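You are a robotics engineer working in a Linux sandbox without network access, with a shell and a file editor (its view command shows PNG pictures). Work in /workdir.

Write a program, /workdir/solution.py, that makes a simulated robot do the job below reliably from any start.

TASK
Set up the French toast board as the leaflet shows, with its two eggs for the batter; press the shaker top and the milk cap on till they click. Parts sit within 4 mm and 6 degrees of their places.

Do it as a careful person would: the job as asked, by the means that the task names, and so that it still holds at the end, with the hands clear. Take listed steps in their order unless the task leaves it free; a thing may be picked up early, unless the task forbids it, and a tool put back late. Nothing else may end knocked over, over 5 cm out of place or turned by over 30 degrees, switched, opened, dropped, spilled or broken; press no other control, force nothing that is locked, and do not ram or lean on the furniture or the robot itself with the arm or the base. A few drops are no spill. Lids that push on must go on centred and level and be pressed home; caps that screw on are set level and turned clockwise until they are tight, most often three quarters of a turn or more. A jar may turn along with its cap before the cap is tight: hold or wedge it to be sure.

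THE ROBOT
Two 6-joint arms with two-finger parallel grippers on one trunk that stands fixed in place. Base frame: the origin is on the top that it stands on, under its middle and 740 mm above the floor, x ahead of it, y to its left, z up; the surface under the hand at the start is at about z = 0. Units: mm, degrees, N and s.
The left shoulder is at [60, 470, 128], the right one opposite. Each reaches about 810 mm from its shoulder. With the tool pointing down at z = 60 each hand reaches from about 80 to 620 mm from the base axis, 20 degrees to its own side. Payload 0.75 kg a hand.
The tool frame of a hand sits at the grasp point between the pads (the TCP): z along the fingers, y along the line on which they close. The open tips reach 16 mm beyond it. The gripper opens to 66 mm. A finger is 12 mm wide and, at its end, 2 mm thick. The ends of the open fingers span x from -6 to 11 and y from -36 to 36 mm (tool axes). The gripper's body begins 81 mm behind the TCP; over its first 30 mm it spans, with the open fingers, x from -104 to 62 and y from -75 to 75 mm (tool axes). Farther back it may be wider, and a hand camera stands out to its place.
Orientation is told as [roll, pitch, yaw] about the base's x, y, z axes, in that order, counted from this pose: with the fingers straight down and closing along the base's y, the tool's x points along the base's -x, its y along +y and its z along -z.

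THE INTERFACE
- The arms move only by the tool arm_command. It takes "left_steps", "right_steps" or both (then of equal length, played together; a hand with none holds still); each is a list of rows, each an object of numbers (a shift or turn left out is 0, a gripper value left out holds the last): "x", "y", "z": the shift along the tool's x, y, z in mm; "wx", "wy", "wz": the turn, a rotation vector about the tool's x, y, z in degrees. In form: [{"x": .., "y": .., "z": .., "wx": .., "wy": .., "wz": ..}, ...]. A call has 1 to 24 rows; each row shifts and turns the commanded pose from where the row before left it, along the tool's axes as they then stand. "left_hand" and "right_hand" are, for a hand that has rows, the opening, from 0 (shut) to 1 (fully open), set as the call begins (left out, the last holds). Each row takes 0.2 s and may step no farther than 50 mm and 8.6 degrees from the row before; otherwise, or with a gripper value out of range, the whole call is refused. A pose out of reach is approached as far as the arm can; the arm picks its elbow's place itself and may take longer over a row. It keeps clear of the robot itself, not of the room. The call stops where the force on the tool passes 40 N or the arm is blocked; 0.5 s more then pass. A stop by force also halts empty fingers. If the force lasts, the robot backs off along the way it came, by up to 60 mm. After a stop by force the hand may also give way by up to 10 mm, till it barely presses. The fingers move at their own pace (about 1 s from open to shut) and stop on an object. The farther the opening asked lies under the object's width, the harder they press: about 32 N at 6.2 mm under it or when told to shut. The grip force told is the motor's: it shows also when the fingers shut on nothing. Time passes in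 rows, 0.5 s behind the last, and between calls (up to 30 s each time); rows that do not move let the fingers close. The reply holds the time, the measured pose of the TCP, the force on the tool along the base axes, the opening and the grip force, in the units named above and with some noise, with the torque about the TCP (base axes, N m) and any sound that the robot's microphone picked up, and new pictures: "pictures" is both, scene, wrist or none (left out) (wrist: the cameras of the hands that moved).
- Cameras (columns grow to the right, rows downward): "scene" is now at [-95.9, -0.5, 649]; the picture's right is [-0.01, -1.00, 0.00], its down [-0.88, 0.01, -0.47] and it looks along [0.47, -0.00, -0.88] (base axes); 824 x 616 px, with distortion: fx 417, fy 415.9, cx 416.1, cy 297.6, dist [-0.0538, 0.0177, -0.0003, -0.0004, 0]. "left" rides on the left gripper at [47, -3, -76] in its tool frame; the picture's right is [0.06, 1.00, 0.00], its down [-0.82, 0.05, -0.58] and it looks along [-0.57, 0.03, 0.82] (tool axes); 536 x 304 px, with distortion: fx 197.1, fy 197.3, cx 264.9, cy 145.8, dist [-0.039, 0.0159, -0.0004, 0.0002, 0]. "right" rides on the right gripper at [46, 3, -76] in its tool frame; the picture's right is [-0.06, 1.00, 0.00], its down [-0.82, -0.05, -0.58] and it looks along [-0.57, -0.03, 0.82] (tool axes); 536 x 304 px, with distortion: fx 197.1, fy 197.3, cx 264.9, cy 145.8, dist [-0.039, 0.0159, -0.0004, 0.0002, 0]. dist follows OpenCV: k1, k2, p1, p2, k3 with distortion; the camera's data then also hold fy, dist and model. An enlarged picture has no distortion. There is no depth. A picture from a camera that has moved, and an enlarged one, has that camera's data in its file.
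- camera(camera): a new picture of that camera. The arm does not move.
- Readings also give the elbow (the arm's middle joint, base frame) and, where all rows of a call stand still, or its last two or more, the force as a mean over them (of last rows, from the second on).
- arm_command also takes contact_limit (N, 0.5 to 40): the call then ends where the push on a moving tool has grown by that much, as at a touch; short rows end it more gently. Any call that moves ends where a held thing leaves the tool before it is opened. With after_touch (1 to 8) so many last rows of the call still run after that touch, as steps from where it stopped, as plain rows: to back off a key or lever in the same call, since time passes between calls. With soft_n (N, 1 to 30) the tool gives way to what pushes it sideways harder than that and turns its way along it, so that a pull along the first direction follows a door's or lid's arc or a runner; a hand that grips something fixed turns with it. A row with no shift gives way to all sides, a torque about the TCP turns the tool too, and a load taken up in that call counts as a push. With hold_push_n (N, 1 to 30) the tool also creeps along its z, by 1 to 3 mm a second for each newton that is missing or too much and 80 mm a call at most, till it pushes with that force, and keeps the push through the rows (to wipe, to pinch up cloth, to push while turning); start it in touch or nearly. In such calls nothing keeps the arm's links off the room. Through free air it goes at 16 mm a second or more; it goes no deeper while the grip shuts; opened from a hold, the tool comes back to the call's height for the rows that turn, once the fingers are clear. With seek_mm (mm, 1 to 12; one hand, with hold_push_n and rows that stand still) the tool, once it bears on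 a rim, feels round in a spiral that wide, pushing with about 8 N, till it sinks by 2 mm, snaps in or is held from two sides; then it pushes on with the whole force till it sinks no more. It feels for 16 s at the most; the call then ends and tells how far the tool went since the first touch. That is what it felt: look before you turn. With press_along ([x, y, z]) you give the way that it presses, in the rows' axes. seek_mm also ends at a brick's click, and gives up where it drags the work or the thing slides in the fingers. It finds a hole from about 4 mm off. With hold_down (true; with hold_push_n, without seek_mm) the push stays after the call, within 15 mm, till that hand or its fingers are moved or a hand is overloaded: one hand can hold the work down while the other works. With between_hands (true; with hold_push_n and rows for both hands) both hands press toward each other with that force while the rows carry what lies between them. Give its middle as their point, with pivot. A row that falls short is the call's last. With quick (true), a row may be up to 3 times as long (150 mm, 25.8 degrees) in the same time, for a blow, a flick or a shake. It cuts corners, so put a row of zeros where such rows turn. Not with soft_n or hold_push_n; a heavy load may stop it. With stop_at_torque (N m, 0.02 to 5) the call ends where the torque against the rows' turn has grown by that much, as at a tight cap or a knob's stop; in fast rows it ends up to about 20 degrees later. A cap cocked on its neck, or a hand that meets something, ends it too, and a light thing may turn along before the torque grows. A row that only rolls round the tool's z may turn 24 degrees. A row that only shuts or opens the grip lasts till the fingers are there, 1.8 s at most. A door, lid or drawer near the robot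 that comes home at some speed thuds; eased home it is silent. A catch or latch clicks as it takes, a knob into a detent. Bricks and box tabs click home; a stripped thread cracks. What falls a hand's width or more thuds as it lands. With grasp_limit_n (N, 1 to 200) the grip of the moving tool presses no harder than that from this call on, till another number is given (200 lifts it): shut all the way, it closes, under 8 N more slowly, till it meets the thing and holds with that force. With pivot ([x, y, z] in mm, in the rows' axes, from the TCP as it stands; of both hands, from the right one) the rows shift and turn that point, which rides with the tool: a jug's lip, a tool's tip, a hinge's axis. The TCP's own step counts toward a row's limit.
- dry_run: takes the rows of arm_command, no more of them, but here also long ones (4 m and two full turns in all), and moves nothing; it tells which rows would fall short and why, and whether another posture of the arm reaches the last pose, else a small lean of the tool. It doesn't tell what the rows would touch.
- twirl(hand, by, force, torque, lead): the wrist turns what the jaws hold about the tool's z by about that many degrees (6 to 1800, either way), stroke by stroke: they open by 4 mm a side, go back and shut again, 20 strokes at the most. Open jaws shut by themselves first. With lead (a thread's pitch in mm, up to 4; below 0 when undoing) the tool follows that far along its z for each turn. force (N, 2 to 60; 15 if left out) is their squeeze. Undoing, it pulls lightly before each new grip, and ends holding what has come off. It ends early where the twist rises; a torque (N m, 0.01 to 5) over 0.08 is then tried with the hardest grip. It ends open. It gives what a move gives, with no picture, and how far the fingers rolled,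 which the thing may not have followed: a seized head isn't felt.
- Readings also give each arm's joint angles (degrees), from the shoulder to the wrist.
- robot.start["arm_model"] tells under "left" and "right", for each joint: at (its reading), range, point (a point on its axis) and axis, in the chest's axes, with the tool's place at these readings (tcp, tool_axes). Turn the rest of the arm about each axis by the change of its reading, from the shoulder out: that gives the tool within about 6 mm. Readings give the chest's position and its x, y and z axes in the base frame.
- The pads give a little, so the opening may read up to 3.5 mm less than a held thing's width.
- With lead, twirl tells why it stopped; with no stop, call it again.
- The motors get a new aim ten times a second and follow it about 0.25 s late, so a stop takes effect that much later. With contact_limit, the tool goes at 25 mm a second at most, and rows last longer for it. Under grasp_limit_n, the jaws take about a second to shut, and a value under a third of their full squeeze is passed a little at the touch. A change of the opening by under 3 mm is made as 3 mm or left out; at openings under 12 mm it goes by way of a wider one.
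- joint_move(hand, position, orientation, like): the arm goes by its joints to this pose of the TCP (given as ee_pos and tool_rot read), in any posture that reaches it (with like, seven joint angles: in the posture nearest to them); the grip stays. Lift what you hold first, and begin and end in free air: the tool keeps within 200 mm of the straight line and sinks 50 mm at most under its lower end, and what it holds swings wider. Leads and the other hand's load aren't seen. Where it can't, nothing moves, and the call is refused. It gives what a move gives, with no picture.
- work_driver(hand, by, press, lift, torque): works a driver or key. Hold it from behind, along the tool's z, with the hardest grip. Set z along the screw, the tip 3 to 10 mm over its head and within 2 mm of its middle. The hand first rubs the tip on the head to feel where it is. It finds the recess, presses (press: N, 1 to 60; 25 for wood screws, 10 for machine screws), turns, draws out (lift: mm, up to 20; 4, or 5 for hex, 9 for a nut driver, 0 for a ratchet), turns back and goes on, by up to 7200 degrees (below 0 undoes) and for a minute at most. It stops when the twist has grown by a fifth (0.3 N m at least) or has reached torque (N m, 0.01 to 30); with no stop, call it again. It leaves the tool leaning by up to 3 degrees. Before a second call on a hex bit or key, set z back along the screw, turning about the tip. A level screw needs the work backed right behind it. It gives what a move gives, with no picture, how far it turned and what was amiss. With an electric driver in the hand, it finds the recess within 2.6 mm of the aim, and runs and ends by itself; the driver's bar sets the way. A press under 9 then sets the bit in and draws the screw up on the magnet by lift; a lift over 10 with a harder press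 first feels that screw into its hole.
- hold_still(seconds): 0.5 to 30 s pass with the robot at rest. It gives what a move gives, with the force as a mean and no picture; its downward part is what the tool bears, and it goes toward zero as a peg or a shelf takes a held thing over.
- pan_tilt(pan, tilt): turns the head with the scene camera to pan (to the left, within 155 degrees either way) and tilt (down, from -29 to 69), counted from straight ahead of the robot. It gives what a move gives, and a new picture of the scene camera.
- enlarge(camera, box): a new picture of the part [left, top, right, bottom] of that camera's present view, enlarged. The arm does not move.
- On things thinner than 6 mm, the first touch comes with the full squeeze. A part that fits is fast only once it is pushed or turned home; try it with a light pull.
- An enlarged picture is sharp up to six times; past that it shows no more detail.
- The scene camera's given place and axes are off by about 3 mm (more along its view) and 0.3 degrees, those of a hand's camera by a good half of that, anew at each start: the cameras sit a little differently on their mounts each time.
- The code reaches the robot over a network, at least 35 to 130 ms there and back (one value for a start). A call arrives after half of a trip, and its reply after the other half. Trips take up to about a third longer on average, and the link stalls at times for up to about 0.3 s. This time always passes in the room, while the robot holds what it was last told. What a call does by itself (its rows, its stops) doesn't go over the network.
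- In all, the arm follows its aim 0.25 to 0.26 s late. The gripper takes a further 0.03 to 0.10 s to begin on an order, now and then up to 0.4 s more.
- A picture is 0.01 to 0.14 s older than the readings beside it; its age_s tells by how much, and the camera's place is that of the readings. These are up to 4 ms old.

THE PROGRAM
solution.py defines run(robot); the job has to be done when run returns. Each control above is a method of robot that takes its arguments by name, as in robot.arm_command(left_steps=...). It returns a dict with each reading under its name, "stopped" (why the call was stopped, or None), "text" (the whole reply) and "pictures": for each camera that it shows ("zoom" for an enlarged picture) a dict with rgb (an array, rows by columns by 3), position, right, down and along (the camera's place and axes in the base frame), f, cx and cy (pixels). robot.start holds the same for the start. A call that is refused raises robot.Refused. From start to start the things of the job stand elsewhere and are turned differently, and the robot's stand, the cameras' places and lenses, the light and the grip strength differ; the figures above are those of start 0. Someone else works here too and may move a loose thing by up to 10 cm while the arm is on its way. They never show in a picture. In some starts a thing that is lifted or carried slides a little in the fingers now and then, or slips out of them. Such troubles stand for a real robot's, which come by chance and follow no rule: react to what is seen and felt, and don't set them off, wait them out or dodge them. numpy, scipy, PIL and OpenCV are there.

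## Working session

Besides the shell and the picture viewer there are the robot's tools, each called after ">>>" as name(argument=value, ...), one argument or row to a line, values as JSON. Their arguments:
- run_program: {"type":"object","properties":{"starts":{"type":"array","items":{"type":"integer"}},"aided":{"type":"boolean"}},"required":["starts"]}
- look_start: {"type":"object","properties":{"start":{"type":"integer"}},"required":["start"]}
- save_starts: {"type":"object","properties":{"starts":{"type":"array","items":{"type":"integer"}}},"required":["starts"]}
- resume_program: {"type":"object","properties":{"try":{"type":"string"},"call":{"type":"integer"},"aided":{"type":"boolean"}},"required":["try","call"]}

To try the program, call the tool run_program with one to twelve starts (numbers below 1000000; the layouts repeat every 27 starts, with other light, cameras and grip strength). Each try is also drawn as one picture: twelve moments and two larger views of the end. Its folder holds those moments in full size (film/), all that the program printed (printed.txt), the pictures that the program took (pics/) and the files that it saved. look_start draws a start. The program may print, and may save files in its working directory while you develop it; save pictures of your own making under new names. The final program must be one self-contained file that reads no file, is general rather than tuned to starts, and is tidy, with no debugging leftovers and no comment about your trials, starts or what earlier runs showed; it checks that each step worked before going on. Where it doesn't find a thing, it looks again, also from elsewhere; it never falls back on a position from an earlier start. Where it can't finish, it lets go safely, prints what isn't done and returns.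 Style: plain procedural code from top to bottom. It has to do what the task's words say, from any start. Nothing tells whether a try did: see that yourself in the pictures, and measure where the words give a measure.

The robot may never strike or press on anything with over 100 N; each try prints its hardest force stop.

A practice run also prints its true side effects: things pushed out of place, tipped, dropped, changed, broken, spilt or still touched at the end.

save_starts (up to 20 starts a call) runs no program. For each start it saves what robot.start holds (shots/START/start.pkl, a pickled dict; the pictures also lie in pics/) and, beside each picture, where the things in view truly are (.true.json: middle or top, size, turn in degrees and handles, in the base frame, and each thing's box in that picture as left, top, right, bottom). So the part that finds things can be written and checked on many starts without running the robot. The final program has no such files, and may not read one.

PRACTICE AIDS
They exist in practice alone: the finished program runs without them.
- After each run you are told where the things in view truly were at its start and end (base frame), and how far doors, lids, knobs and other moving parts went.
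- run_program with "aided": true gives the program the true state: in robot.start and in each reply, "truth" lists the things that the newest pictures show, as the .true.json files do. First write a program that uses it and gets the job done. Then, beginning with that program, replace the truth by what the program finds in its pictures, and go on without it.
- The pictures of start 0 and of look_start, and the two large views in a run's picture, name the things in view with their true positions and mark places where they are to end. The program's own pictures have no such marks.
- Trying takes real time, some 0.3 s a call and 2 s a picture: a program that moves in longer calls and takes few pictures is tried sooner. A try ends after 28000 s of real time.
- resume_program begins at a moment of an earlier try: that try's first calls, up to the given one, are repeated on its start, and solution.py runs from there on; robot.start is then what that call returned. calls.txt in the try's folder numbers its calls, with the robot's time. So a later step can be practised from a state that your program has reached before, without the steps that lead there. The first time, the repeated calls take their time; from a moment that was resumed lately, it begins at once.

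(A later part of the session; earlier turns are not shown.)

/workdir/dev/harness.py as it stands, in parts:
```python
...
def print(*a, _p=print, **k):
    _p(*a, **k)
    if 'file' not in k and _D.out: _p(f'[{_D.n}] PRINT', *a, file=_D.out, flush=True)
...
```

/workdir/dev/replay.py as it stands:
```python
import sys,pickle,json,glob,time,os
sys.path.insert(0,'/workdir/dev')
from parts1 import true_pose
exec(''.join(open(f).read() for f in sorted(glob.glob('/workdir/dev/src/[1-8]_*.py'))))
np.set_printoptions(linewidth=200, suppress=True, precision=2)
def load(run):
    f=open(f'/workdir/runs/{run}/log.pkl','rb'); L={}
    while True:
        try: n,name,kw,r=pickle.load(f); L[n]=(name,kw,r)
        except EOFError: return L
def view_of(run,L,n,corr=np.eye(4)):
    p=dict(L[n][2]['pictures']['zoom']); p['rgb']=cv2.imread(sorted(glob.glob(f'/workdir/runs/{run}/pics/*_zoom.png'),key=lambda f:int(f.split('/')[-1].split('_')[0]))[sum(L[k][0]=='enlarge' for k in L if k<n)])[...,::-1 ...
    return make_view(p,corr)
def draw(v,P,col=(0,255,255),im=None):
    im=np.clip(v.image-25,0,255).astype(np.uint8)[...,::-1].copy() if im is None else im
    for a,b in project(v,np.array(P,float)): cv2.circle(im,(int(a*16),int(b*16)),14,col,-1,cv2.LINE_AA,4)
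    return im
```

>>> run_program(
  starts=[100,101,102,103,104,105,106,107,108,109],
)

```text
start 100: the program ran to its end; ended at 783 s after 709 calls; force stops 0; side effects: none; picture: runs/028_start100/film.png
truly, at the start (base frame, mm): station board middle [275.0, 79.0, 36.0], turned -90.0 degrees; dipping tub middle [424.0, 435.0, 42.0], turned -99.0 degrees; dipping tub middle [406.0, -256.0, 42.0], turned -88.0 degrees; white egg middle [320.0, 497.0, 32.0], turned -99.0 degrees; white egg middle [305.0, 409.0, 32.0], turned -99.0 degrees; small milk bottle middle [287.0, -191.0, 59.0], turned -88.0 degrees; square cinnamon shaker middle [289.0, -265.0, 44.0], turned -88.0 degrees; vanilla bottle middle [290.0, -333.0, 49.0], turned -88.0 degrees; beating fork middle [234.0, 466.0, 18.0], turned 171.0 degrees; milk bottle cap middle [205.0, -267.0, 10.0], turned -24.0 degrees; shaker top middle [89.0, -162.0, 8.0], turned -4.0 degrees; milk and spice tray middle [318.0, -258.0, 6.0], turned -88.0 degrees; french toast board leaflet middle [580.0, 90.0, 133.0], turned -90.0 degrees; egg tray middle [337.0, 449.0, 8.0], turned -99.0 degrees
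truly, at the end (base frame, mm): station board middle [275.0, 79.0, 36.0], turned -90.0 degrees; dipping tub middle [321.0, 173.0, 54.0], turned -90.0 degrees; dipping tub middle [320.0, -16.0, 54.0], turned -89.0 degrees; white egg middle [208.0, 179.0, 44.0], turned -160.0 degrees; white egg middle [209.0, 244.0, 44.0], turned -144.0 degrees; small milk bottle middle [207.0, 101.0, 71.0], turned -92.0 degrees; square cinnamon shaker middle [207.0, 25.0, 56.0], turned -90.0 degrees; vanilla bottle middle [206.0, -39.0, 61.0], turned -90.0 degrees; beating fork middle [205.0, -93.0, 118.0], turned -90.0 degrees; milk bottle cap middle [207.0, 101.0, 123.0], turned 35.0 degrees; shaker top middle [207.0, 25.0, 91.0], turned -34.0 degrees; egg tray middle [337.0, 449.0, 8.0], turned -99.0 degrees; milk and spice tray middle [318.0, -258.0, 6.0], turned -88.0 degrees; yellow napkin middle [86.0, 849.0, 24.0], its own corners [[53.0, 879.0, 1.0], [74.0, 731.0, 5.0], [115.0, 875.0, 59.0], [94.0, 973.0, -11.0]], 22% lying open
The board is set up.

start 101: the program ran to its end; ended at 1058 s after 859 calls; force stops 0; side effects: none; picture: runs/028_start101/film.png
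truly, at the start (base frame, mm): station board middle [310.0, -93.0, 36.0], turned 0.0 degrees; dipping tub middle [473.0, 302.0, 42.0], turned -89.0 degrees; dipping tub middle [494.0, -431.0, 42.0], turned -98.0 degrees; white egg middle [360.0, 346.0, 32.0], turned -89.0 degrees; white egg middle [361.0, 256.0, 32.0], turned -89.0 degrees; small milk bottle middle [386.0, -347.0, 59.0], turned -98.0 degrees; square cinnamon shaker middle [376.0, -421.0, 44.0], turned -98.0 degrees; vanilla bottle middle [367.0, -488.0, 49.0], turned -98.0 degrees; beating fork middle [281.0, 300.0, 18.0], turned -179.0 degrees; milk bottle cap middle [173.0, -332.0, 6.0], turned 2.0 degrees; shaker top middle [79.0, -336.0, 8.0], turned 46.0 degrees; french toast board leaflet middle [630.0, -60.0, 133.0], turned -90.0 degrees; egg tray middle [385.0, 301.0, 8.0], turned -89.0 degrees; milk and spice tray middle [406.0, -419.0, 6.0], turned -98.0 degrees
truly, at the end (base frame, mm): station board middle [310.0, -93.0, 36.0], turned 0.0 degrees; dipping tub middle [405.0, -49.0, 54.0], turned -179.0 degrees; dipping tub middle [216.0, -48.0, 54.0], turned -1.0 degrees; white egg middle [145.0, -162.0, 44.0], turned -104.0 degrees; white egg middle [210.0, -161.0, 44.0], turned -75.0 degrees; small milk bottle middle [288.0, -162.0, 71.0], turned 0.0 degrees; square cinnamon shaker middle [363.0, -161.0, 56.0], turned -90.0 degrees; vanilla bottle middle [427.0, -161.0, 61.0], turned 0.0 degrees; beating fork middle [483.0, -161.0, 118.0], turned 0.0 degrees; milk bottle cap middle [288.0, -162.0, 123.0], turned 32.0 degrees; shaker top middle [363.0, -161.0, 91.0], turned -103.0 degrees; yellow napkin middle [136.0, 699.0, 24.0], its own corners [[103.0, 729.0, 1.0], [124.0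, 581.0, 5.0], [165.0, 725.0, 59.0], [144.0, 823.0, -11.0]], 22% lying open; milk and spice tray middle [406.0, -419.0, 6.0], turned -98.0 degrees; egg tray middle [385.0, 301.0, 8.0], turned -89.0 degrees
Setback: the egg doesn't go in
Setback: the right hand has lost its hold
Setback: the right hand has lost its hold
Setback: there is no way to bring the fork to its place
The board is set up.

start 102: the program ran to its end; ended at 740 s after 675 calls; force stops 0; side effects: none; picture: runs/028_start102/film.png
truly, at the start (base frame, mm): station board middle [327.0, -16.0, 36.0], turned -90.0 degrees; dipping tub middle [453.0, 364.0, 42.0], turned -96.0 degrees; dipping tub middle [453.0, -345.0, 42.0], turned -90.0 degrees; white egg middle [346.0, 421.0, 32.0], turned -96.0 degrees; white egg middle [336.0, 332.0, 32.0], turned -96.0 degrees; small milk bottle middle [335.0, -277.0, 59.0], turned -90.0 degrees; square cinnamon shaker middle [335.0, -351.0, 44.0], turned -90.0 degrees; vanilla bottle middle [335.0, -419.0, 49.0], turned -90.0 degrees; beating fork middle [263.0, 385.0, 18.0], turned 174.0 degrees; milk bottle cap middle [139.0, -302.0, 6.0], turned 79.0 degrees; shaker top middle [256.0, -313.0, 12.0], turned -50.0 degrees; milk and spice tray middle [365.0, -345.0, 6.0], turned -90.0 degrees; french toast board leaflet middle [629.0, 10.0, 133.0], turned -91.0 degrees; egg tray middle [366.0, 374.0, 8.0], turned -96.0 degrees
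truly, at the end (base frame, mm): station board middle [327.0, -16.0, 36.0], turned -90.0 degrees; dipping tub middle [373.0, 79.0, 54.0], turned -91.0 degrees; dipping tub middle [372.0, -110.0, 54.0], turned -89.0 degrees; white egg middle [261.0, 84.0, 44.0], turned -142.0 degrees; white egg middle [261.0, 149.0, 44.0], turned -126.0 degrees; small milk bottle middle [260.0, 6.0, 71.0], turned -89.0 degrees; square cinnamon shaker middle [259.0, -69.0, 56.0], turned -91.0 degrees; vanilla bottle middle [259.0, -133.0, 61.0], turned -87.0 degrees; beating fork middle [257.0, -187.0, 118.0], turned -90.0 degrees; milk bottle cap middle [260.0, 6.0, 123.0], turned 51.0 degrees; shaker top middle [259.0, -69.0, 91.0], turned -24.0 degrees; yellow napkin middle [136.0, 749.0, 24.0], its own corners [[103.0, 779.0, 1.0], [124.0, 631.0, 5.0], [165.0, 775.0, 59.0], [144.0, 873.0, -11.0]], 22% lying open; milk and spice tray middle [365.0, -345.0, 6.0], turned -90.0 degrees; egg tray middle [366.0, 374.0, 8.0], turned -96.0 degrees
The board is set up.

start 103: the program ran to its end; ended at 776 s after 683 calls; force stops 0; side effects: none; picture: runs/028_start103/film.png
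truly, at the start (base frame, mm): station board middle [322.0, -3.0, 36.0], turned -91.0 degrees; dipping tub middle [474.0, 370.0, 42.0], turned -85.0 degrees; dipping tub middle [463.0, -347.0, 42.0], turned -87.0 degrees; white egg middle [358.0, 405.0, 32.0], turned -85.0 degrees; white egg middle [365.0, 315.0, 32.0], turned -85.0 degrees; small milk bottle middle [342.0, -285.0, 59.0], turned -87.0 degrees; square cinnamon shaker middle [345.0, -359.0, 44.0], turned -87.0 degrees; vanilla bottle middle [348.0, -427.0, 49.0], turned -87.0 degrees; beating fork middle [283.0, 353.0, 18.0], turned -175.0 degrees; milk bottle cap middle [126.0, -301.0, 6.0], turned -170.0 degrees; shaker top middle [253.0, -381.0, 12.0], turned 34.0 degrees; french toast board leaflet middle [630.0, -10.0, 133.0], turned -90.0 degrees; milk and spice tray middle [375.0, -351.0, 6.0], turned -87.0 degrees; egg tray middle [387.0, 362.0, 8.0], turned -85.0 degrees
truly, at the end (base frame, mm): station board middle [322.0, -3.0, 36.0], turned -91.0 degrees; dipping tub middle [368.0, 91.0, 54.0], turned -92.0 degrees; dipping tub middle [366.0, -98.0, 54.0], turned -90.0 degrees; white egg middle [254.0, 97.0, 44.0], turned -130.0 degrees; white egg middle [256.0, 162.0, 44.0], turned -115.0 degrees; small milk bottle middle [253.0, 19.0, 71.0], turned -90.0 degrees; square cinnamon shaker middle [254.0, -57.0, 56.0], turned -1.0 degrees; vanilla bottle middle [253.0, -121.0, 61.0], turned -90.0 degrees; beating fork middle [252.0, -176.0, 118.0], turned -91.0 degrees; milk bottle cap middle [253.0, 19.0, 123.0], turned 129.0 degrees; shaker top middle [254.0, -57.0, 91.0], turned 33.0 degrees; yellow napkin middle [136.0, 749.0, 24.0], its own corners [[103.0, 779.0, 1.0], [124.0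, 631.0, 5.0], [165.0, 775.0, 59.0], [144.0, 873.0, -11.0]], 22% lying open; milk and spice tray middle [375.0, -351.0, 6.0], turned -87.0 degrees; egg tray middle [387.0, 362.0, 8.0], turned -85.0 degrees
The board is set up.

start 104: the program ran to its end; ended at 915 s after 810 calls; force stops 0; side effects: none; picture: runs/028_start104/film.png
truly, at the start (base frame, mm): station board middle [354.0, -8.0, 36.0], turned -85.0 degrees; dipping tub middle [459.0, 348.0, 42.0], turned -101.0 degrees; dipping tub middle [471.0, -373.0, 42.0], turned -94.0 degrees; white egg middle [357.0, 415.0, 32.0], turned -101.0 degrees; white egg middle [339.0, 326.0, 32.0], turned -101.0 degrees; small milk bottle middle [358.0, -296.0, 59.0], turned -94.0 degrees; square cinnamon shaker middle [353.0, -369.0, 44.0], turned -94.0 degrees; vanilla bottle middle [347.0, -437.0, 49.0], turned -94.0 degrees; beating fork middle [271.0, 386.0, 18.0], turned 169.0 degrees; milk bottle cap middle [113.0, -291.0, 6.0], turned 130.0 degrees; shaker top middle [289.0, -379.0, 12.0], turned 68.0 degrees; milk and spice tray middle [383.0, -366.0, 6.0], turned -94.0 degrees; french toast board leaflet middle [630.0, -10.0, 133.0], turned -90.0 degrees; egg tray middle [373.0, 366.0, 8.0], turned -101.0 degrees
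truly, at the end (base frame, mm): station board middle [354.0, -8.0, 36.0], turned -85.0 degrees; dipping tub middle [390.0, 90.0, 54.0], turned -88.0 degrees; dipping tub middle [408.0, -98.0, 54.0], turned -85.0 degrees; white egg middle [277.0, 87.0, 44.0], turned -142.0 degrees; white egg middle [272.0, 149.0, 44.0], turned -127.0 degrees; small milk bottle middle [284.0, 7.0, 71.0], turned -86.0 degrees; square cinnamon shaker middle [291.0, -68.0, 56.0], turned -84.0 degrees; vanilla bottle middle [297.0, -131.0, 61.0], turned -85.0 degrees; beating fork middle [301.0, -185.0, 118.0], turned -85.0 degrees; milk bottle cap middle [284.0, 7.0, 123.0], turned 75.0 degrees; shaker top middle [291.0, -68.0, 91.0], turned 121.0 degrees; yellow napkin middle [136.0, 749.0, 24.0], its own corners [[103.0, 779.0, 1.0], [124.0, 631.0, 5.0], [165.0, 775.0, 59.0], [144.0, 873.0, -11.0]], 22% lying open; milk and spice tray middle [383.0, -366.0, 6.0], turned -94.0 degrees; egg tray middle [373.0, 365.0, 8.0], turned -101.0 degrees
The board is set up.

start 105: the program ran to its end; ended at 802 s after 687 calls; force stops 0; side effects: none; picture: runs/028_start105/film.png
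truly, at the start (base frame, mm): station board middle [331.0, 45.0, 36.0], turned -94.0 degrees; dipping tub middle [473.0, 397.0, 42.0], turned -93.0 degrees; dipping tub middle [529.0, -309.0, 42.0], turned -87.0 degrees; white egg middle [362.0, 447.0, 32.0], turned -93.0 degrees; white egg middle [358.0, 357.0, 32.0], turned -93.0 degrees; small milk bottle middle [407.0, -248.0, 59.0], turned -87.0 degrees; square cinnamon shaker middle [412.0, -322.0, 44.0], turned -87.0 degrees; vanilla bottle middle [416.0, -390.0, 49.0], turned -87.0 degrees; beating fork middle [281.0, 406.0, 18.0], turned 177.0 degrees; milk bottle cap middle [195.0, -247.0, 6.0], turned 151.0 degrees; shaker top middle [150.0, -326.0, 8.0], turned -142.0 degrees; milk and spice tray middle [441.0, -314.0, 6.0], turned -87.0 degrees; french toast board leaflet middle [630.0, 40.0, 133.0], turned -90.0 degrees; egg tray middle [385.0, 401.0, 8.0], turned -93.0 degrees
truly, at the end (base frame, mm): station board middle [331.0, 45.0, 36.0], turned -94.0 degrees; dipping tub middle [383.0, 137.0, 54.0], turned -92.0 degrees; dipping tub middle [370.0, -53.0, 54.0], turned -96.0 degrees; white egg middle [271.0, 150.0, 44.0], turned -142.0 degrees; white egg middle [276.0, 215.0, 44.0], turned -125.0 degrees; small milk bottle middle [265.0, 73.0, 71.0], turned -95.0 degrees; square cinnamon shaker middle [259.0, -4.0, 56.0], turned -4.0 degrees; vanilla bottle middle [254.0, -68.0, 61.0], turned -94.0 degrees; beating fork middle [250.0, -121.0, 118.0], turned -94.0 degrees; milk bottle cap middle [265.0, 73.0, 123.0], turned 116.0 degrees; shaker top middle [259.0, -4.0, 91.0], turned -162.0 degrees; yellow napkin middle [136.0, 799.0, 24.0], its own corners [[103.0, 829.0, 1.0], [124.0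, 681.0, 5.0], [165.0, 825.0, 59.0], [144.0, 923.0, -11.0]], 22% lying open; egg tray middle [385.0, 401.0, 8.0], turned -93.0 degrees; milk and spice tray middle [441.0, -314.0, 6.0], turned -87.0 degrees
The board is set up.

start 106: the program ran to its end; ended at 732 s after 651 calls; force stops 0; side effects: none; picture: runs/028_start106/film.png
truly, at the start (base frame, mm): station board middle [298.0, 35.0, 36.0], turned 172.0 degrees; dipping tub middle [472.0, 404.0, 42.0], turned -90.0 degrees; dipping tub middle [507.0, -352.0, 42.0], turned -104.0 degrees; white egg middle [359.0, 449.0, 32.0], turned -90.0 degrees; white egg middle [359.0, 359.0, 32.0], turned -90.0 degrees; small milk bottle middle [408.0, -257.0, 59.0], turned -104.0 degrees; square cinnamon shaker middle [391.0, -329.0, 44.0], turned -104.0 degrees; vanilla bottle middle [374.0, -395.0, 49.0], turned -104.0 degrees; beating fork middle [280.0, 403.0, 18.0], turned -180.0 degrees; milk bottle cap middle [121.0, -180.0, 6.0], turned -119.0 degrees; shaker top middle [194.0, -343.0, 8.0], turned 57.0 degrees; milk and spice tray middle [421.0, -331.0, 6.0], turned -104.0 degrees; french toast board leaflet middle [630.0, 40.0, 133.0], turned -90.0 degrees; egg tray middle [384.0, 404.0, 8.0], turned -90.0 degrees
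truly, at the end (base frame, mm): station board middle [298.0, 35.0, 36.0], turned 172.0 degrees; dipping tub middle [196.0, 3.0, 54.0], turned 173.0 degrees; dipping tub middle [386.0, -22.0, 54.0], turned -5.0 degrees; white egg middle [470.0, 80.0, 44.0], turned -113.0 degrees; white egg middle [407.0, 89.0, 44.0], turned -113.0 degrees; small milk bottle middle [329.0, 100.0, 71.0], turned -7.0 degrees; square cinnamon shaker middle [253.0, 109.0, 56.0], turned -8.0 degrees; vanilla bottle middle [190.0, 119.0, 61.0], turned -8.0 degrees; beating fork middle [137.0, 125.0, 118.0], turned -9.0 degrees; milk bottle cap middle [329.0, 100.0, 123.0], turned -81.0 degrees; shaker top middle [253.0, 109.0, 91.0], turned -176.0 degrees; yellow napkin middle [136.0, 799.0, 24.0], its own corners [[103.0, 829.0, 1.0], [124.0, 681.0, 5.0], [165.0, 825.0, 59.0], [144.0, 923.0, -11.0]], 22% lying open; egg tray middle [384.0, 404.0, 8.0], turned -90.0 degrees; milk and spice tray middle [421.0, -331.0, 6.0], turned -104.0 degrees
The board is set up.

start 107: the program ran to its end; ended at 754 s after 683 calls; force stops 0; side effects: none; picture: runs/028_start107/film.png
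truly, at the start (base frame, mm): station board middle [317.0, 47.0, 36.0], turned -91.0 degrees; dipping tub middle [449.0, 415.0, 42.0], turned -91.0 degrees; dipping tub middle [471.0, -338.0, 42.0], turned -95.0 degrees; white egg middle [336.0, 461.0, 32.0], turned -91.0 degrees; white egg middle [335.0, 371.0, 32.0], turned -91.0 degrees; small milk bottle middle [359.0, -260.0, 59.0], turned -95.0 degrees; square cinnamon shaker middle [353.0, -333.0, 44.0], turned -95.0 degrees; vanilla bottle middle [347.0, -401.0, 49.0], turned -95.0 degrees; beating fork middle [257.0, 418.0, 18.0], turned 179.0 degrees; milk bottle cap middle [176.0, -294.0, 6.0], turned 21.0 degrees; shaker top middle [283.0, -264.0, 12.0], turned -28.0 degrees; milk and spice tray middle [383.0, -330.0, 6.0], turned -95.0 degrees; egg tray middle [361.0, 416.0, 8.0], turned -91.0 degrees; french toast board leaflet middle [629.0, 18.0, 133.0], turned -93.0 degrees
truly, at the end (base frame, mm): station board middle [317.0, 47.0, 36.0], turned -91.0 degrees; dipping tub middle [365.0, 142.0, 54.0], turned -90.0 degrees; dipping tub middle [361.0, -48.0, 54.0], turned -90.0 degrees; white egg middle [252.0, 147.0, 44.0], turned -152.0 degrees; white egg middle [254.0, 212.0, 44.0], turned -122.0 degrees; small milk bottle middle [249.0, 70.0, 71.0], turned -92.0 degrees; square cinnamon shaker middle [248.0, -5.0, 56.0], turned -91.0 degrees; vanilla bottle middle [246.0, -70.0, 61.0], turned -88.0 degrees; beating fork middle [244.0, -125.0, 118.0], turned -91.0 degrees; milk bottle cap middle [249.0, 70.0, 123.0], turned -40.0 degrees; shaker top middle [248.0, -5.0, 91.0], turned -32.0 degrees; egg tray middle [360.0, 416.0, 8.0], turned -91.0 degrees; yellow napkin middle [136.0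, 799.0, 24.0], its own corners [[103.0, 829.0, 1.0], [124.0, 681.0, 5.0], [165.0, 825.0, 59.0], [144.0, 923.0, -11.0]], 22% lying open; milk and spice tray middle [383.0, -330.0, 6.0], turned -95.0 degrees
The board is set up.

start 108: the program ran to its end; ended at 785 s after 685 calls; force stops 0; side effects: none; picture: runs/028_start108/film.png
truly, at the start (base frame, mm): station board middle [298.0, 48.0, 36.0], turned -172.0 degrees; dipping tub middle [453.0, 385.0, 42.0], turned -74.0 degrees; dipping tub middle [477.0, -365.0, 42.0], turned -84.0 degrees; white egg middle [333.0, 398.0, 32.0], turned -74.0 degrees; white egg middle [357.0, 311.0, 32.0], turned -74.0 degrees; small milk bottle middle [353.0, -310.0, 59.0], turned -84.0 degrees; square cinnamon shaker middle [361.0, -384.0, 44.0], turned -84.0 degrees; vanilla bottle middle [368.0, -451.0, 49.0], turned -84.0 degrees; beating fork middle [269.0, 334.0, 18.0], turned -165.0 degrees; milk bottle cap middle [284.0, -321.0, 10.0], turned 138.0 degrees; shaker top middle [108.0, -337.0, 8.0], turned -129.0 degrees; milk and spice tray middle [390.0, -374.0, 6.0], turned -84.0 degrees; french toast board leaflet middle [630.0, -10.0, 133.0], turned -90.0 degrees; egg tray middle [369.0, 361.0, 8.0], turned -74.0 degrees
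truly, at the end (base frame, mm): station board middle [298.0, 48.0, 36.0], turned -172.0 degrees; dipping tub middle [399.0, 16.0, 54.0], turned -171.0 degrees; dipping tub middle [211.0, -10.0, 54.0], turned 9.0 degrees; white egg middle [452.0, 140.0, 44.0], turned -82.0 degrees; white egg middle [388.0, 129.0, 44.0], turned -96.0 degrees; small milk bottle middle [309.0, 118.0, 71.0], turned 7.0 degrees; square cinnamon shaker middle [234.0, 107.0, 56.0], turned 8.0 degrees; vanilla bottle middle [172.0, 99.0, 61.0], turned 7.0 degrees; beating fork middle [118.0, 92.0, 118.0], turned 8.0 degrees; milk bottle cap middle [309.0, 118.0, 123.0], turned -106.0 degrees; shaker top middle [234.0, 107.0, 91.0], turned -1.0 degrees; yellow napkin middle [136.0, 749.0, 24.0], its own corners [[103.0, 779.0, 1.0], [124.0, 631.0, 5.0], [165.0, 775.0, 59.0], [144.0, 873.0, -11.0]], 22% lying open; milk and spice tray middle [390.0, -374.0, 6.0], turned -84.0 degrees; egg tray middle [369.0, 362.0, 8.0], turned -74.0 degrees
The board is set up.

start 109: the program ran to its end; ended at 745 s after 659 calls; force stops 0; side effects: none; picture: runs/028_start109/film.png
truly, at the start (base frame, mm): station board middle [372.0, -11.0, 36.0], turned -97.0 degrees; dipping tub middle [466.0, 367.0, 42.0], turned -79.0 degrees; dipping tub middle [453.0, -345.0, 42.0], turned -90.0 degrees; white egg middle [347.0, 390.0, 32.0], turned -79.0 degrees; white egg middle [364.0, 302.0, 32.0], turned -79.0 degrees; small milk bottle middle [335.0, -277.0, 59.0], turned -90.0 degrees; square cinnamon shaker middle [335.0, -351.0, 44.0], turned -90.0 degrees; vanilla bottle middle [335.0, -419.0, 49.0], turned -90.0 degrees; beating fork middle [278.0, 331.0, 18.0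], turned -169.0 degrees; milk bottle cap middle [270.0, -403.0, 10.0], turned -21.0 degrees; shaker top middle [114.0, -316.0, 8.0], turned 41.0 degrees; french toast board leaflet middle [630.0, -10.0, 133.0], turned -90.0 degrees; egg tray middle [380.0, 351.0, 8.0], turned -79.0 degrees; milk and spice tray middle [365.0, -345.0, 6.0], turned -90.0 degrees
truly, at the end (base frame, mm): station board middle [372.0, -11.0, 36.0], turned -97.0 degrees; dipping tub middle [430.0, 78.0, 54.0], turned -98.0 degrees; dipping tub middle [406.0, -110.0, 54.0], turned -98.0 degrees; white egg middle [318.0, 96.0, 44.0], turned -130.0 degrees; white egg middle [327.0, 162.0, 44.0], turned -99.0 degrees; small milk bottle middle [308.0, 20.0, 71.0], turned -98.0 degrees; square cinnamon shaker middle [299.0, -55.0, 56.0], turned -97.0 degrees; vanilla bottle middle [290.0, -120.0, 61.0], turned -97.0 degrees; beating fork middle [284.0, -174.0, 118.0], turned -97.0 degrees; milk bottle cap middle [308.0, 20.0, 123.0], turned 1.0 degrees; shaker top middle [299.0, -55.0, 91.0], turned -27.0 degrees; yellow napkin middle [136.0, 749.0, 24.0], its own corners [[103.0, 779.0, 1.0], [124.0, 631.0, 5.0], [165.0, 775.0, 59.0], [144.0, 873.0, -11.0]], 22% lying open; milk and spice tray middle [365.0, -345.0, 6.0], turned -90.0 degrees; egg tray middle [380.0, 351.0, 8.0], turned -79.0 degrees
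The board is set up.
```

```bash
cd /workdir/runs; ls 028_start101 | head -20; ls 028_start101/pics | wc -l; ls 028_start101/pics | tail -5; cat 028_start101/printed.txt; grep -n -i "stop\|left the\|thud" 028_start101/calls.txt | head; head -c 600 028_start101/calls.txt
```

```text
calls.txt
film
film.png
pics
printed.txt
solution.py
504
912_zoom.png
913_zoom.json
913_zoom.png
914_zoom.json
914_zoom.png
Setback: the egg doesn't go in
Setback: the right hand has lost its hold
Setback: the right hand has lost its hold
Setback: there is no way to bring the fork to its place
The board is set up.
1 1.8 s joint_move
2 3.5 s joint_move
3 5.1 s joint_move
4 6.3 s pan_tilt
5 6.5 s enlarge
6 6.6 s enlarge
7 6.8 s enlarge
8 20.6 s enlarge
9 21.0 s enlarge
10 23.8 s enlarge
11 24.1 s enlarge
12 24.5 s enlarge
13 24.9 s enlarge
14 25.3 s enlarge
15 25.6 s enlarge
16 25.9 s enlarge
17 27.2 s enlarge
18 27.5 s enlarge
19 27.8 s enlarge
20 28.1 s enlarge
21 28.4 s enlarge
22 28.7 s enlarge
23 29.0 s enlarge
24 32.4 s enlarge
25 33.0 s enlarge
26 36.0 s enlarge
27 37.0 s enlarge
28 37.7 s enlarge
29 38.5 s enlarge
30 39.2 s enlarge
31 43.4 s enlarge
32 44.4 s enlarge
33 45.3 s enlarge
34 59.7 s en
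```

View /workdir/runs/028_start101/film.png

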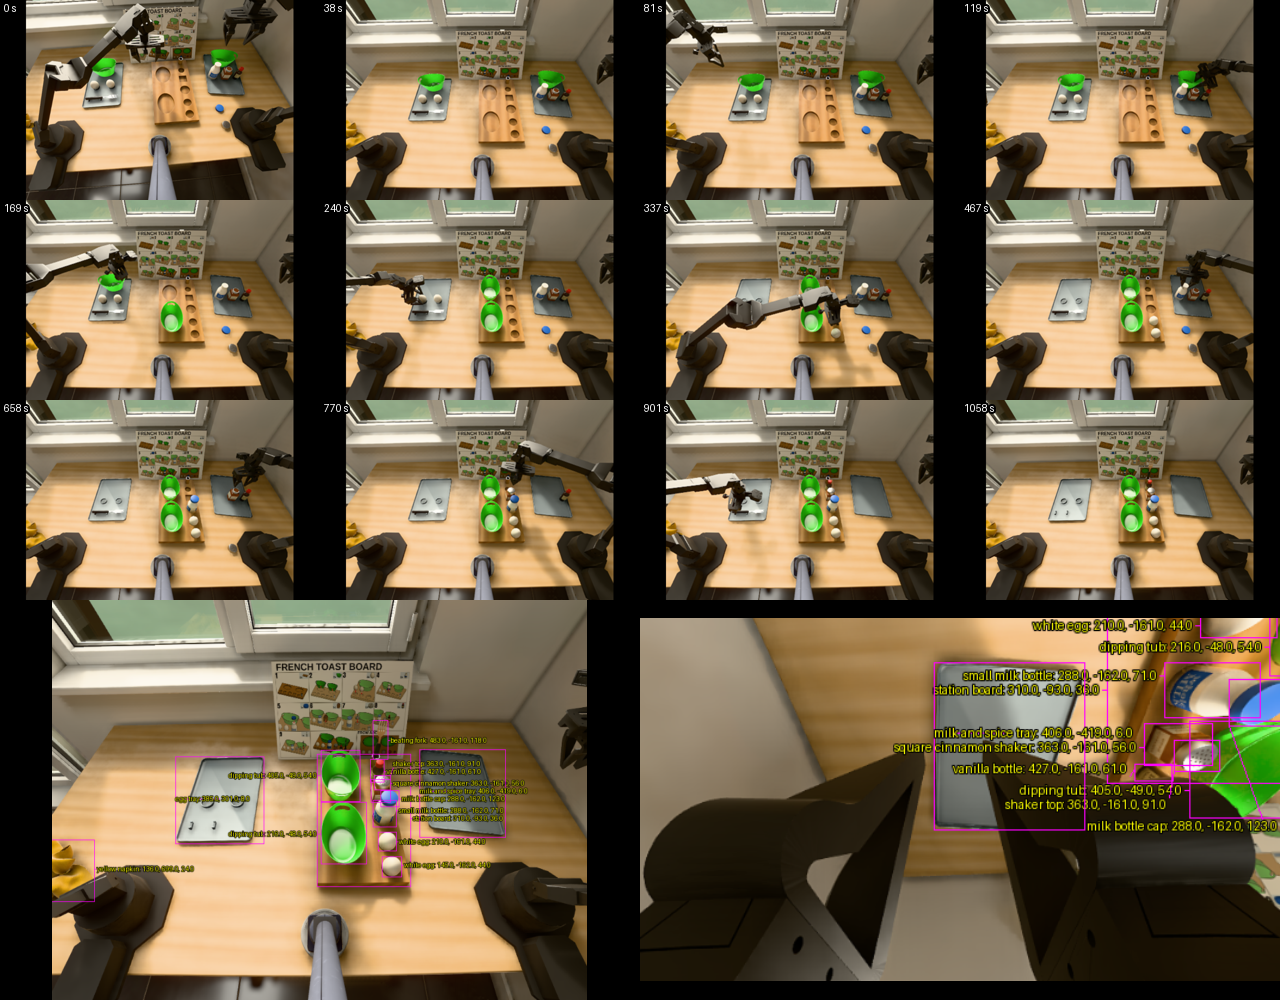

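```bash
cd /workdir/dev; cat > final.py <<'EOF'
import pickle, sys, numpy as np, glob
def load(run):
    f=open(f'/workdir/runs/{run}/log.pkl','rb'); L=[]
    while True:
        try: L.append(pickle.load(f))
        except EOFError: return L
SEATS={'dipping tub':([(-95,45),(95,45)],54,180),'white egg':([(-165,-68),(-100,-68)],44,0),'small milk':([(-22,-68)],71,180),'bottle cap':([(-22,-68)],123,0),
 'cinnamon':([(54,-68)],56,90),'shaker top':([(54,-68)],91,0),'vanilla':([(118,-68)],61,180),'fork':([(172.2,-68)],118,180)}
runs=[r.split('/')[-1] for a in sys.argv[1:] for r in sorted(glob.glob(f'/workdir/runs/{a}*'))]
for run in runs:
    L=load(run); T=[]
    for n,name,kw,r in L[::-1]:
        if r.get('pictures') and r.get('truth'):
            for t in r['truth']:
                if 'centre' in t and not any(u['name']==t['name'] and (np.linalg.norm(np.subtract(u['centre'],t['centre']))<30 or not ('tub' in t['name'] or 'white egg' in t['name'])) for u in T): T.append(t)
            if L[-1][0]-n>4: break
    b=[t for t in T if 'station' in t['name']][0]; a=np.radians(b['yaw']); R=np.array([[np.cos(a),-np.sin(a)],[np.sin(a),np.cos(a)]])
    out=[]; wp=wy=wt=0
    for t in T:
        for k,(ss,z,per) in SEATS.items():
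            if k in t['name']:
                p=(np.array(t['centre'][:2])-b['centre'][:2])@R
                e=min(np.linalg.norm([*(p-s),t['centre'][2]-z]) for s in ss); d=(t['yaw']-b['yaw']); y=min(d%per,-d%per) if per else 0; ti=t.get('tilt') or 0
                wp,wy,wt=max(wp,e),max(wy,y),max(wt,ti)
                if e>3 or y>4 or ti>3: out.append(f'{k} e{e:.1f} y{y:.0f} t{ti}')
    print(run,f'calls {L[-1][0]} worst {wp:.1f}mm yaw {wy:.0f} tilt {wt}',out)
EOF
python final.py 023 024 027; python - <<'EOF'
import pickle
f=open('/workdir/runs/023_start'+__import__('glob').glob('/workdir/runs/023*')[0].split('start')[1]+'/log.pkl','rb'); L=[]
while True:
    try: L.append(pickle.load(f))
    except EOFError: break
print([t for t in L[-2][3]['truth'] if 'white egg' in t['name'] or 'fork' in t['name']])
EOF
```

```text
023_start1 calls 647 worst 2.4mm yaw 1 tilt 0 []
023_start10 calls 642 worst 2.1mm yaw 3 tilt 0 []
023_start11 calls 626 worst 1.4mm yaw 1 tilt 0 []
023_start15 calls 618 worst 1.5mm yaw 3 tilt 0 []
023_start16 calls 714 worst 2.2mm yaw 3 tilt 0 []
023_start19 calls 629 worst 1.4mm yaw 1 tilt 0 []
023_start2 calls 1146 worst 3.0mm yaw 61 tilt 0 ['vanilla e0.7 y46 t0', 'fork e3.0 y61 t0']
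023_start23 calls 692 worst 1.0mm yaw 3 tilt 0 []
023_start4 calls 783 worst 2.7mm yaw 31 tilt 0 ['small milk e0.5 y18 t0', 'fork e1.6 y31 t0']
023_start5 calls 652 worst 1.8mm yaw 1 tilt 0 []
023_start6 calls 720 worst 1.4mm yaw 2 tilt 0 []
023_start8 calls 691 worst 1.2mm yaw 2 tilt 0 []
024_start29 calls 697 worst 1.8mm yaw 2 tilt 0 []
024_start31 calls 823 worst 2.3mm yaw 2 tilt 0 []
024_start34 calls 678 worst 462.8mm yaw 88 tilt 90 ['white egg e455.1 y0 t61', 'white egg e402.8 y0 t0', 'small milk e260.6 y88 t0', 'cinnamon e312.8 y2 t0', 'vanilla e380.1 y88 t0', 'fork e462.8 y7 t90', 'bottle cap e306.6 y0 t0', 'shaker top e298.2 y0 t0']
024_start41 calls 676 worst 1.6mm yaw 3 tilt 0 []
024_start44 calls 634 worst 2.5mm yaw 0 tilt 0 []
024_start45 calls 714 worst 1.3mm yaw 14 tilt 0 ['fork e0.7 y14 t0']
024_start47 calls 498 worst 512.7mm yaw 82 tilt 90 ['white egg e5.0 y0 t49', 'white egg e443.7 y0 t0', 'small milk e210.6 y82 t0', 'cinnamon e260.6 y8 t0', 'vanilla e332.9 y82 t0', 'fork e512.7 y1 t90', 'bottle cap e237.0 y0 t0', 'shaker top e344.6 y0 t0']
024_start48 calls 645 worst 2.2mm yaw 2 tilt 0 []
024_start49 calls 718 worst 2.8mm yaw 1 tilt 0 []
024_start51 calls 653 worst 1.3mm yaw 2 tilt 0 []
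024_start52 calls 1022 worst 542.8mm yaw 84 tilt 90 ['small milk e53.4 y3 t90', 'cinnamon e456.7 y6 t0', 'vanilla e542.8 y84 t0', 'fork e329.7 y8 t90', 'bottle cap e365.2 y0 t0', 'shaker top e461.5 y0 t0']
024_start53 calls 651 worst 2.1mm yaw 1 tilt 1 []
027_start54 calls 1464 worst 264.4mm yaw 20 tilt 88 ['fork e264.4 y20 t88']
027_start55 calls 796 worst 2.4mm yaw 1 tilt 0 []
027_start57 calls 784 worst 1.6mm yaw 3 tilt 0 []
027_start59 calls 1064 worst 576.6mm yaw 90 tilt 180 ['vanilla e576.6 y90 t0', 'fork e375.7 y14 t90', 'shaker top e12.2 y0 t180']
027_start61 calls 776 worst 6.0mm yaw 84 tilt 5 ['fork e6.0 y84 t5']
027_start63 calls 833 worst 1.9mm yaw 2 tilt 0 []
027_start67 calls 1357 worst 317.5mm yaw 3 tilt 62 ['fork e317.5 y3 t62']
027_start70 calls 864 worst 2.2mm yaw 1 tilt 0 []
[{'name': 'white egg', 'centre': [319.0, 97.0, 44.0], 'size': [43.0, 43.0, 56.0], 'yaw': -118.0, 'tilt': 0, 'foot_top_z': [16.0, 72.0]}, {'name': 'white egg', 'centre': [326.0, 161.0, 44.0], 'size': [43.0, 43.0, 56.0], 'yaw': -101.0, 'tilt': 0, 'foot_top_z': [16.0, 72.0]}, {'name': 'beating fork', 'centre': [283.0, -174.0, 118.0], 'size': [15.0, 23.0, 176.0], 'yaw': -97.0, 'tilt': 0, 'foot_top_z': [30.0, 206.0]}]
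```

```bash
cd /workdir/runs; for r in 023* 024* 027*; do echo -n "$r "; grep "SEAT fork" $r/debug.txt | tail -1 | cut -c1-100; done | head -40; grep -E "PLAN fork|PRINT|SEAT fork" 027_start61/debug.txt | cut -c1-150 | head -20
```

```text
023_start1 [647] SEAT fork [   1.    -1.2   -0.5    0.4   -0.6 -179.7] True False
023_start10 [642] SEAT fork [  0.8  -0.2  -0.9  -1.    0.9 179.5] True False
023_start11 [626] SEAT fork [  1.9   0.3   0.   -1.1   0.2 179.6] True False
023_start15 [618] SEAT fork [-0.1  0.3 -0.2  0.4  0.8  2.8] True False
023_start16 [714] SEAT fork [0.4 0.2 0.2 0.1 0.1 4.1] True False
023_start19 [629] SEAT fork [ 0.5  0.7  0.1  0.1 -0.4  0. ] True False
023_start2 [1146] SEAT fork [-1.3  0.4 -3.5 -0.   0.8 60.2] True False
023_start23 [692] SEAT fork [-0.5  1.1  0.2  0.4 -0.3 -0.3] True False
023_start4 [783] SEAT fork [ 0.8 -0.9 -0.1  0.4 -0.3 28.7] False False
023_start5 [652] SEAT fork [  -1.3   -0.3   -1.7   -0.6   -0.2 -179.5] True False
023_start6 [720] SEAT fork [ 1.4 -0.7 -2.2 -0.3 -0.4  0.1] True False
023_start8 [691] SEAT fork [-1.4  1.1 -0.9 -0.   1.2 -0.6] True False
024_start29 [697] SEAT fork [ -0.7  -1.2  -0.1   0.9   0.3 178.7] True False
024_start31 [823] SEAT fork [   0.6   -1.7   -1.2    0.    -0.4 -179.5] True False
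024_start34 024_start41 [676] SEAT fork [ 1.1 -0.2 -0.7  0.5 -0.6 -0.4] True False
024_start44 [634] SEAT fork [ -0.8  -0.9  -0.5  -0.5  -0.1 179.9] True False
024_start45 [714] SEAT fork [   0.8   -1.1    1.5    1.4   -0.3 -178.2] True False
024_start47 024_start48 [645] SEAT fork [   0.6   -0.9    0.8    0.6   -0.7 -179.4] True False
024_start49 [718] SEAT fork [ 1.3 -0.3  1.  -0.1 -0.6  0.3] True False
024_start51 [653] SEAT fork [   0.5    0.8   -0.2    0.4   -0.4 -179.7] True False
024_start52 024_start53 [651] SEAT fork [  0.6  -1.    2.   -0.9   0.4 180. ] True False
027_start54 027_start55 [796] SEAT fork [ 1.4 -0.2 -0.9 -0.5 -0.4 -0.2] True False
027_start57 [784] SEAT fork [ 1.   1.2 -0.8  0.6 -0.7  0. ] True False
027_start59 027_start61 [776] SEAT fork [ -2.3   1.   -2.3  -2.2   4.6 -95.1] False False
027_start63 [833] SEAT fork [   0.6   -0.7    0.6    1.     0.2 -179.9] True False
027_start67 027_start70 [864] SEAT fork [ 0.  -0.4  1.2  0.3 -0.2  4.6] True False
[328] PRINT DROP cap 0.2564852455763077 22 [ 253. -320.   36.]
[329] PRINT Setback: dropped on purpose
[490] PRINT DROP top 0.13993337038996145 0 [ 156. -292.   20.]
[491] PRINT Setback: dropped on purpose
[636] PLAN fork left gap 36.6 tilt 29 q [ 45.   4. 133. -30.  63. -25.] -> [ 41.  59.  40.  59.  68. -88.] 1.2s total 1090s pics 186
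[656] PRINT DROP fork 0.3366845747992598 0 [325. 339.  32.]
[657] PRINT Setback: dropped on purpose
[676] PLAN fork None 0.6s total 1156s pics 200
[676] PRINT Setback: there is no way to bring the fork to its place
[684] PLAN fork left gap 25.6 tilt 31 q [ 52.  18. 114.  -9.  80. -37.] -> [ 41.  58.  41.  59.  67. -88.] 1.5s total 1219s pics 206
[690] PRINT Setback: the fork is not where it was
[702] PLAN fork None 1.0s total 1240s pics 214
[702] PRINT Setback: there is no way to bring the fork to its place
[710] PLAN fork left gap 25.6 tilt 31 q [ 52.  18. 114.  -9.  80. -37.] -> [ 41.  58.  41.  59.  67. -88.] 1.7s total 1320s pics 220
[776] SEAT fork [ -2.3   1.   -2.3  -2.2   4.6 -95.1] False False
[776] PRINT The board is set up.
```

```bash
cd /workdir/runs; grep -E "PLAN fork|fit .* fork|fingers" 024_start45/debug.txt | tail -16 | sed 's/  */ /g' | cut -c1-190; cat ../dev/restore.py
```

```text
[615] fingers (0, 200) gap 20.8 force 27.5
[641] fingers (44,) gap 43.9 force 0.1
[658] PLAN fork left gap 36.6 tilt 15 q [ 10. -21. 155. -18. 48. -63.] -> [ 1. 3. 157. 93. 71. -159.] 2.2s total 1142s pics 190
[659] fingers (36.6,) gap 37.0 force 0.0
[663] fit spot fork 2 share 0.72/0.83 n 601 d [-0.7 -1.2 1.5 0. 0.1 -0. ] [218.3 554.4 18.5] yaw 149.9 tilt 90.1 | e-t [0.3 2.7 0.4] yaw -176.0 tilt 90 z 9.0
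[667] fit spot fork 1 share 0.87/0.89 n 172 d [-0.2 0.9 1. -0.1 -0. 0. ] [218.1 555.4 19.5] yaw 174.3 tilt 90.0 | e-t [0.1 3.7 1.5] yaw -176.0 tilt 90 z 9.0
[670] fit spot fork 1 share 0.74/0.87 n 131 d [ 0.3 -0.4 -0.6 0. 0. -0.1] [218.5 555. 18.9] yaw 159.3 tilt 90.1 | e-t [0.4 3.3 0.8] yaw -176.0 tilt 90 z 9.0
[672] fingers (0, 200) gap 13.5 force 27.0
[678] fit check_hold fork 2 share 0.54/0.72 n 485 d [-0.5 -1.7 0.4 0. -0.3 1.6] [264.3 265.6 86.4] yaw -82.1 tilt 0.4 | e-t [-0.2 2.4 0.4] yaw -95.0 tilt 0 z 86.0
[678] fit check_hold fork 2 share 0.65/0.74 n 487 d [ -0.4 -1.6 -0.1 0.4 -0.2 -11.7] [264.4 266. 85.9] yaw -95.4 tilt 0.7 | e-t [-0.2 2.1 -0.1] yaw -95.0 tilt 0 z 86.0
[678] fit check_hold fork 2 share 0.65/0.74 n 486 d [ 0. -0. -0. -0. 0. -0.] [264.4 266. 85.9] yaw -95.5 tilt 0.6 | e-t [-0.1 2.1 -0.1] yaw -95.0 tilt 0 z 86.0
[683] fit check_hold fork 2 share 0.55/0.67 n 481 d [ 0. -0.1 0.7 -0. -0. 0.8] [266.1 266.7 83.8] yaw -83.2 tilt 0.3 | e-t [-1. 2.2 0.8] yaw -97.0 tilt 0 z 83.0
[683] fit check_hold fork 2 share 0.62/0.64 n 487 d [ -0. -0.1 -0.1 0.5 0.1 -13.5] [266.2 267. 83.1] yaw -97.5 tilt 0.8 | e-t [-1.1 1.9 0.1] yaw -97.0 tilt 0 z 83.0
[683] fit check_hold fork 2 share 0.62/0.64 n 483 d [ 0.2 0.2 -0.4 -0. 0. -0.1] [266.4 267.2 82.7] yaw -97.6 tilt 0.8 | e-t [-0.8 2. -0.3] yaw -97.0 tilt 0 z 83.0
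[705] fingers (36.6,) gap 36.4 force 0.1
[711] fit measure fork 2 share 0.47/0.65 n 470 d [ 0.1 0.8 1.1 1.4 -0.1 1.7] [266.9 267.7 31.8] yaw -82.0 tilt 0.9 | e-t [-0.2 1.3 1.8] yaw -98.0 tilt 0 z 30.0
exec(open('/workdir/dev/replay.py').read())
def restore(run,n):
    st=pickle.load(open(f'/workdir/runs/{run}/state{n}.pkl','rb'))
    job=make_job(None); vars(job).update(st['job'])
    for a,b in zip(job.arms+job.things,st['items']): vars(a).update(b)
    return job
```

```bash
cd /workdir/runs; grep -h "PRINT Setback" 02[2-4]*/debug.txt | sed 's/^\[[0-9]*\] //' | sort | uniq -c | sort -rn | head -30; grep -c "is not where it was" 02[2-4]*/debug.txt | grep -v ":0"
```

```text
      9 PRINT Setback: there is no way to bring the egg to its place
      4 PRINT Setback: the tub is not where it was
      4 PRINT Setback: the left hand has lost its hold
      3 PRINT Setback: it found no way there; nothing moved
      2 PRINT Setback: the fork is not where it was
      1 PRINT Setback: the right hand has lost its hold
      1 PRINT Setback: the left arm was stopped: stopped (left hand): the force on the tool passed its limit at 40 N (the readings are from after the stop); the commanded pose is now the measured one
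      1 PRINT Setback: the fork is not in the hand as it should be
      1 PRINT Setback: the fingers haven't closed on the vanilla alone
      1 PRINT Setback: the fingers haven't closed on the cap alone
      1 PRINT Setback: the egg is not where it was
      1 PRINT Setback: the cap is not where it was
      1 PRINT Setback: the cap is not in the hand as it should be
022_start13/debug.txt:1
022_start9/debug.txt:1
023_start6/debug.txt:1
023_start8/debug.txt:1
024_start31/debug.txt:1
024_start45/debug.txt:1
024_start47/debug.txt:1
024_start49/debug.txt:1
```

```bash
cd /workdir/dev; cat > jumps.py <<'EOF'
import pickle, sys, numpy as np, glob
def load(run):
    f=open(f'/workdir/runs/{run}/log.pkl','rb'); L=[]
    while True:
        try: L.append(pickle.load(f))
        except EOFError: return L
runs=[r.split('/')[-1] for a in sys.argv[1:] for r in sorted(glob.glob(f'/workdir/runs/{a}*'))]
for run in runs:
    last={}; L=load(run); grip={}
    for n,name,kw,r in L:
        grip[n]=max(r.get('left_grasp_force',0),r.get('right_grasp_force',0))
        if not r.get('pictures'): continue
        for t in r.get('truth',[]):
            if 'centre' not in t or 'napkin' in t['name']: continue
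            c=np.array(t['centre']); k=t['name']; seen=last.setdefault(k,[])
            two=k in('white egg','dipping tub')
            if len(seen)<1+two and all(np.linalg.norm(c-s[0])>30 for s in seen): seen.append([c,n]); continue
            s=min(seen,key=lambda s:np.linalg.norm(c-s[0]))
            if np.linalg.norm(c-s[0])>8 and max(grip[m] for m in range(s[1],n+1))<2 and not two: print(run,s[1],n,k,s[0],(c-s[0]).round())
            s[0],s[1]=c,n
EOF
python jumps.py 022 023 024 025 027 | head -40
```

```text
022_start13 319 325 milk bottle cap [ 251. -214.   10.] [ 55. -59.   0.]Traceback (most recent call last):
  File "/workdir/dev/jumps.py", line 19, in <module>
    if np.linalg.norm(c-s[0])>8 and max(grip[m] for m in range(s[1],n+1))<2 and not two: print(run,s[1],n,k,s[0],(c-s[0]).round())
                                    ~~~^^^^^^^^^^^^^^^^^^^^^^^^^^^^^^^^^^
  File "/workdir/dev/jumps.py", line 19, in <genexpr>
    if np.linalg.norm(c-s[0])>8 and max(grip[m] for m in range(s[1],n+1))<2 and not two: print(run,s[1],n,k,s[0],(c-s[0]).round())
                                        ~~~~^^^
KeyError: 691
```

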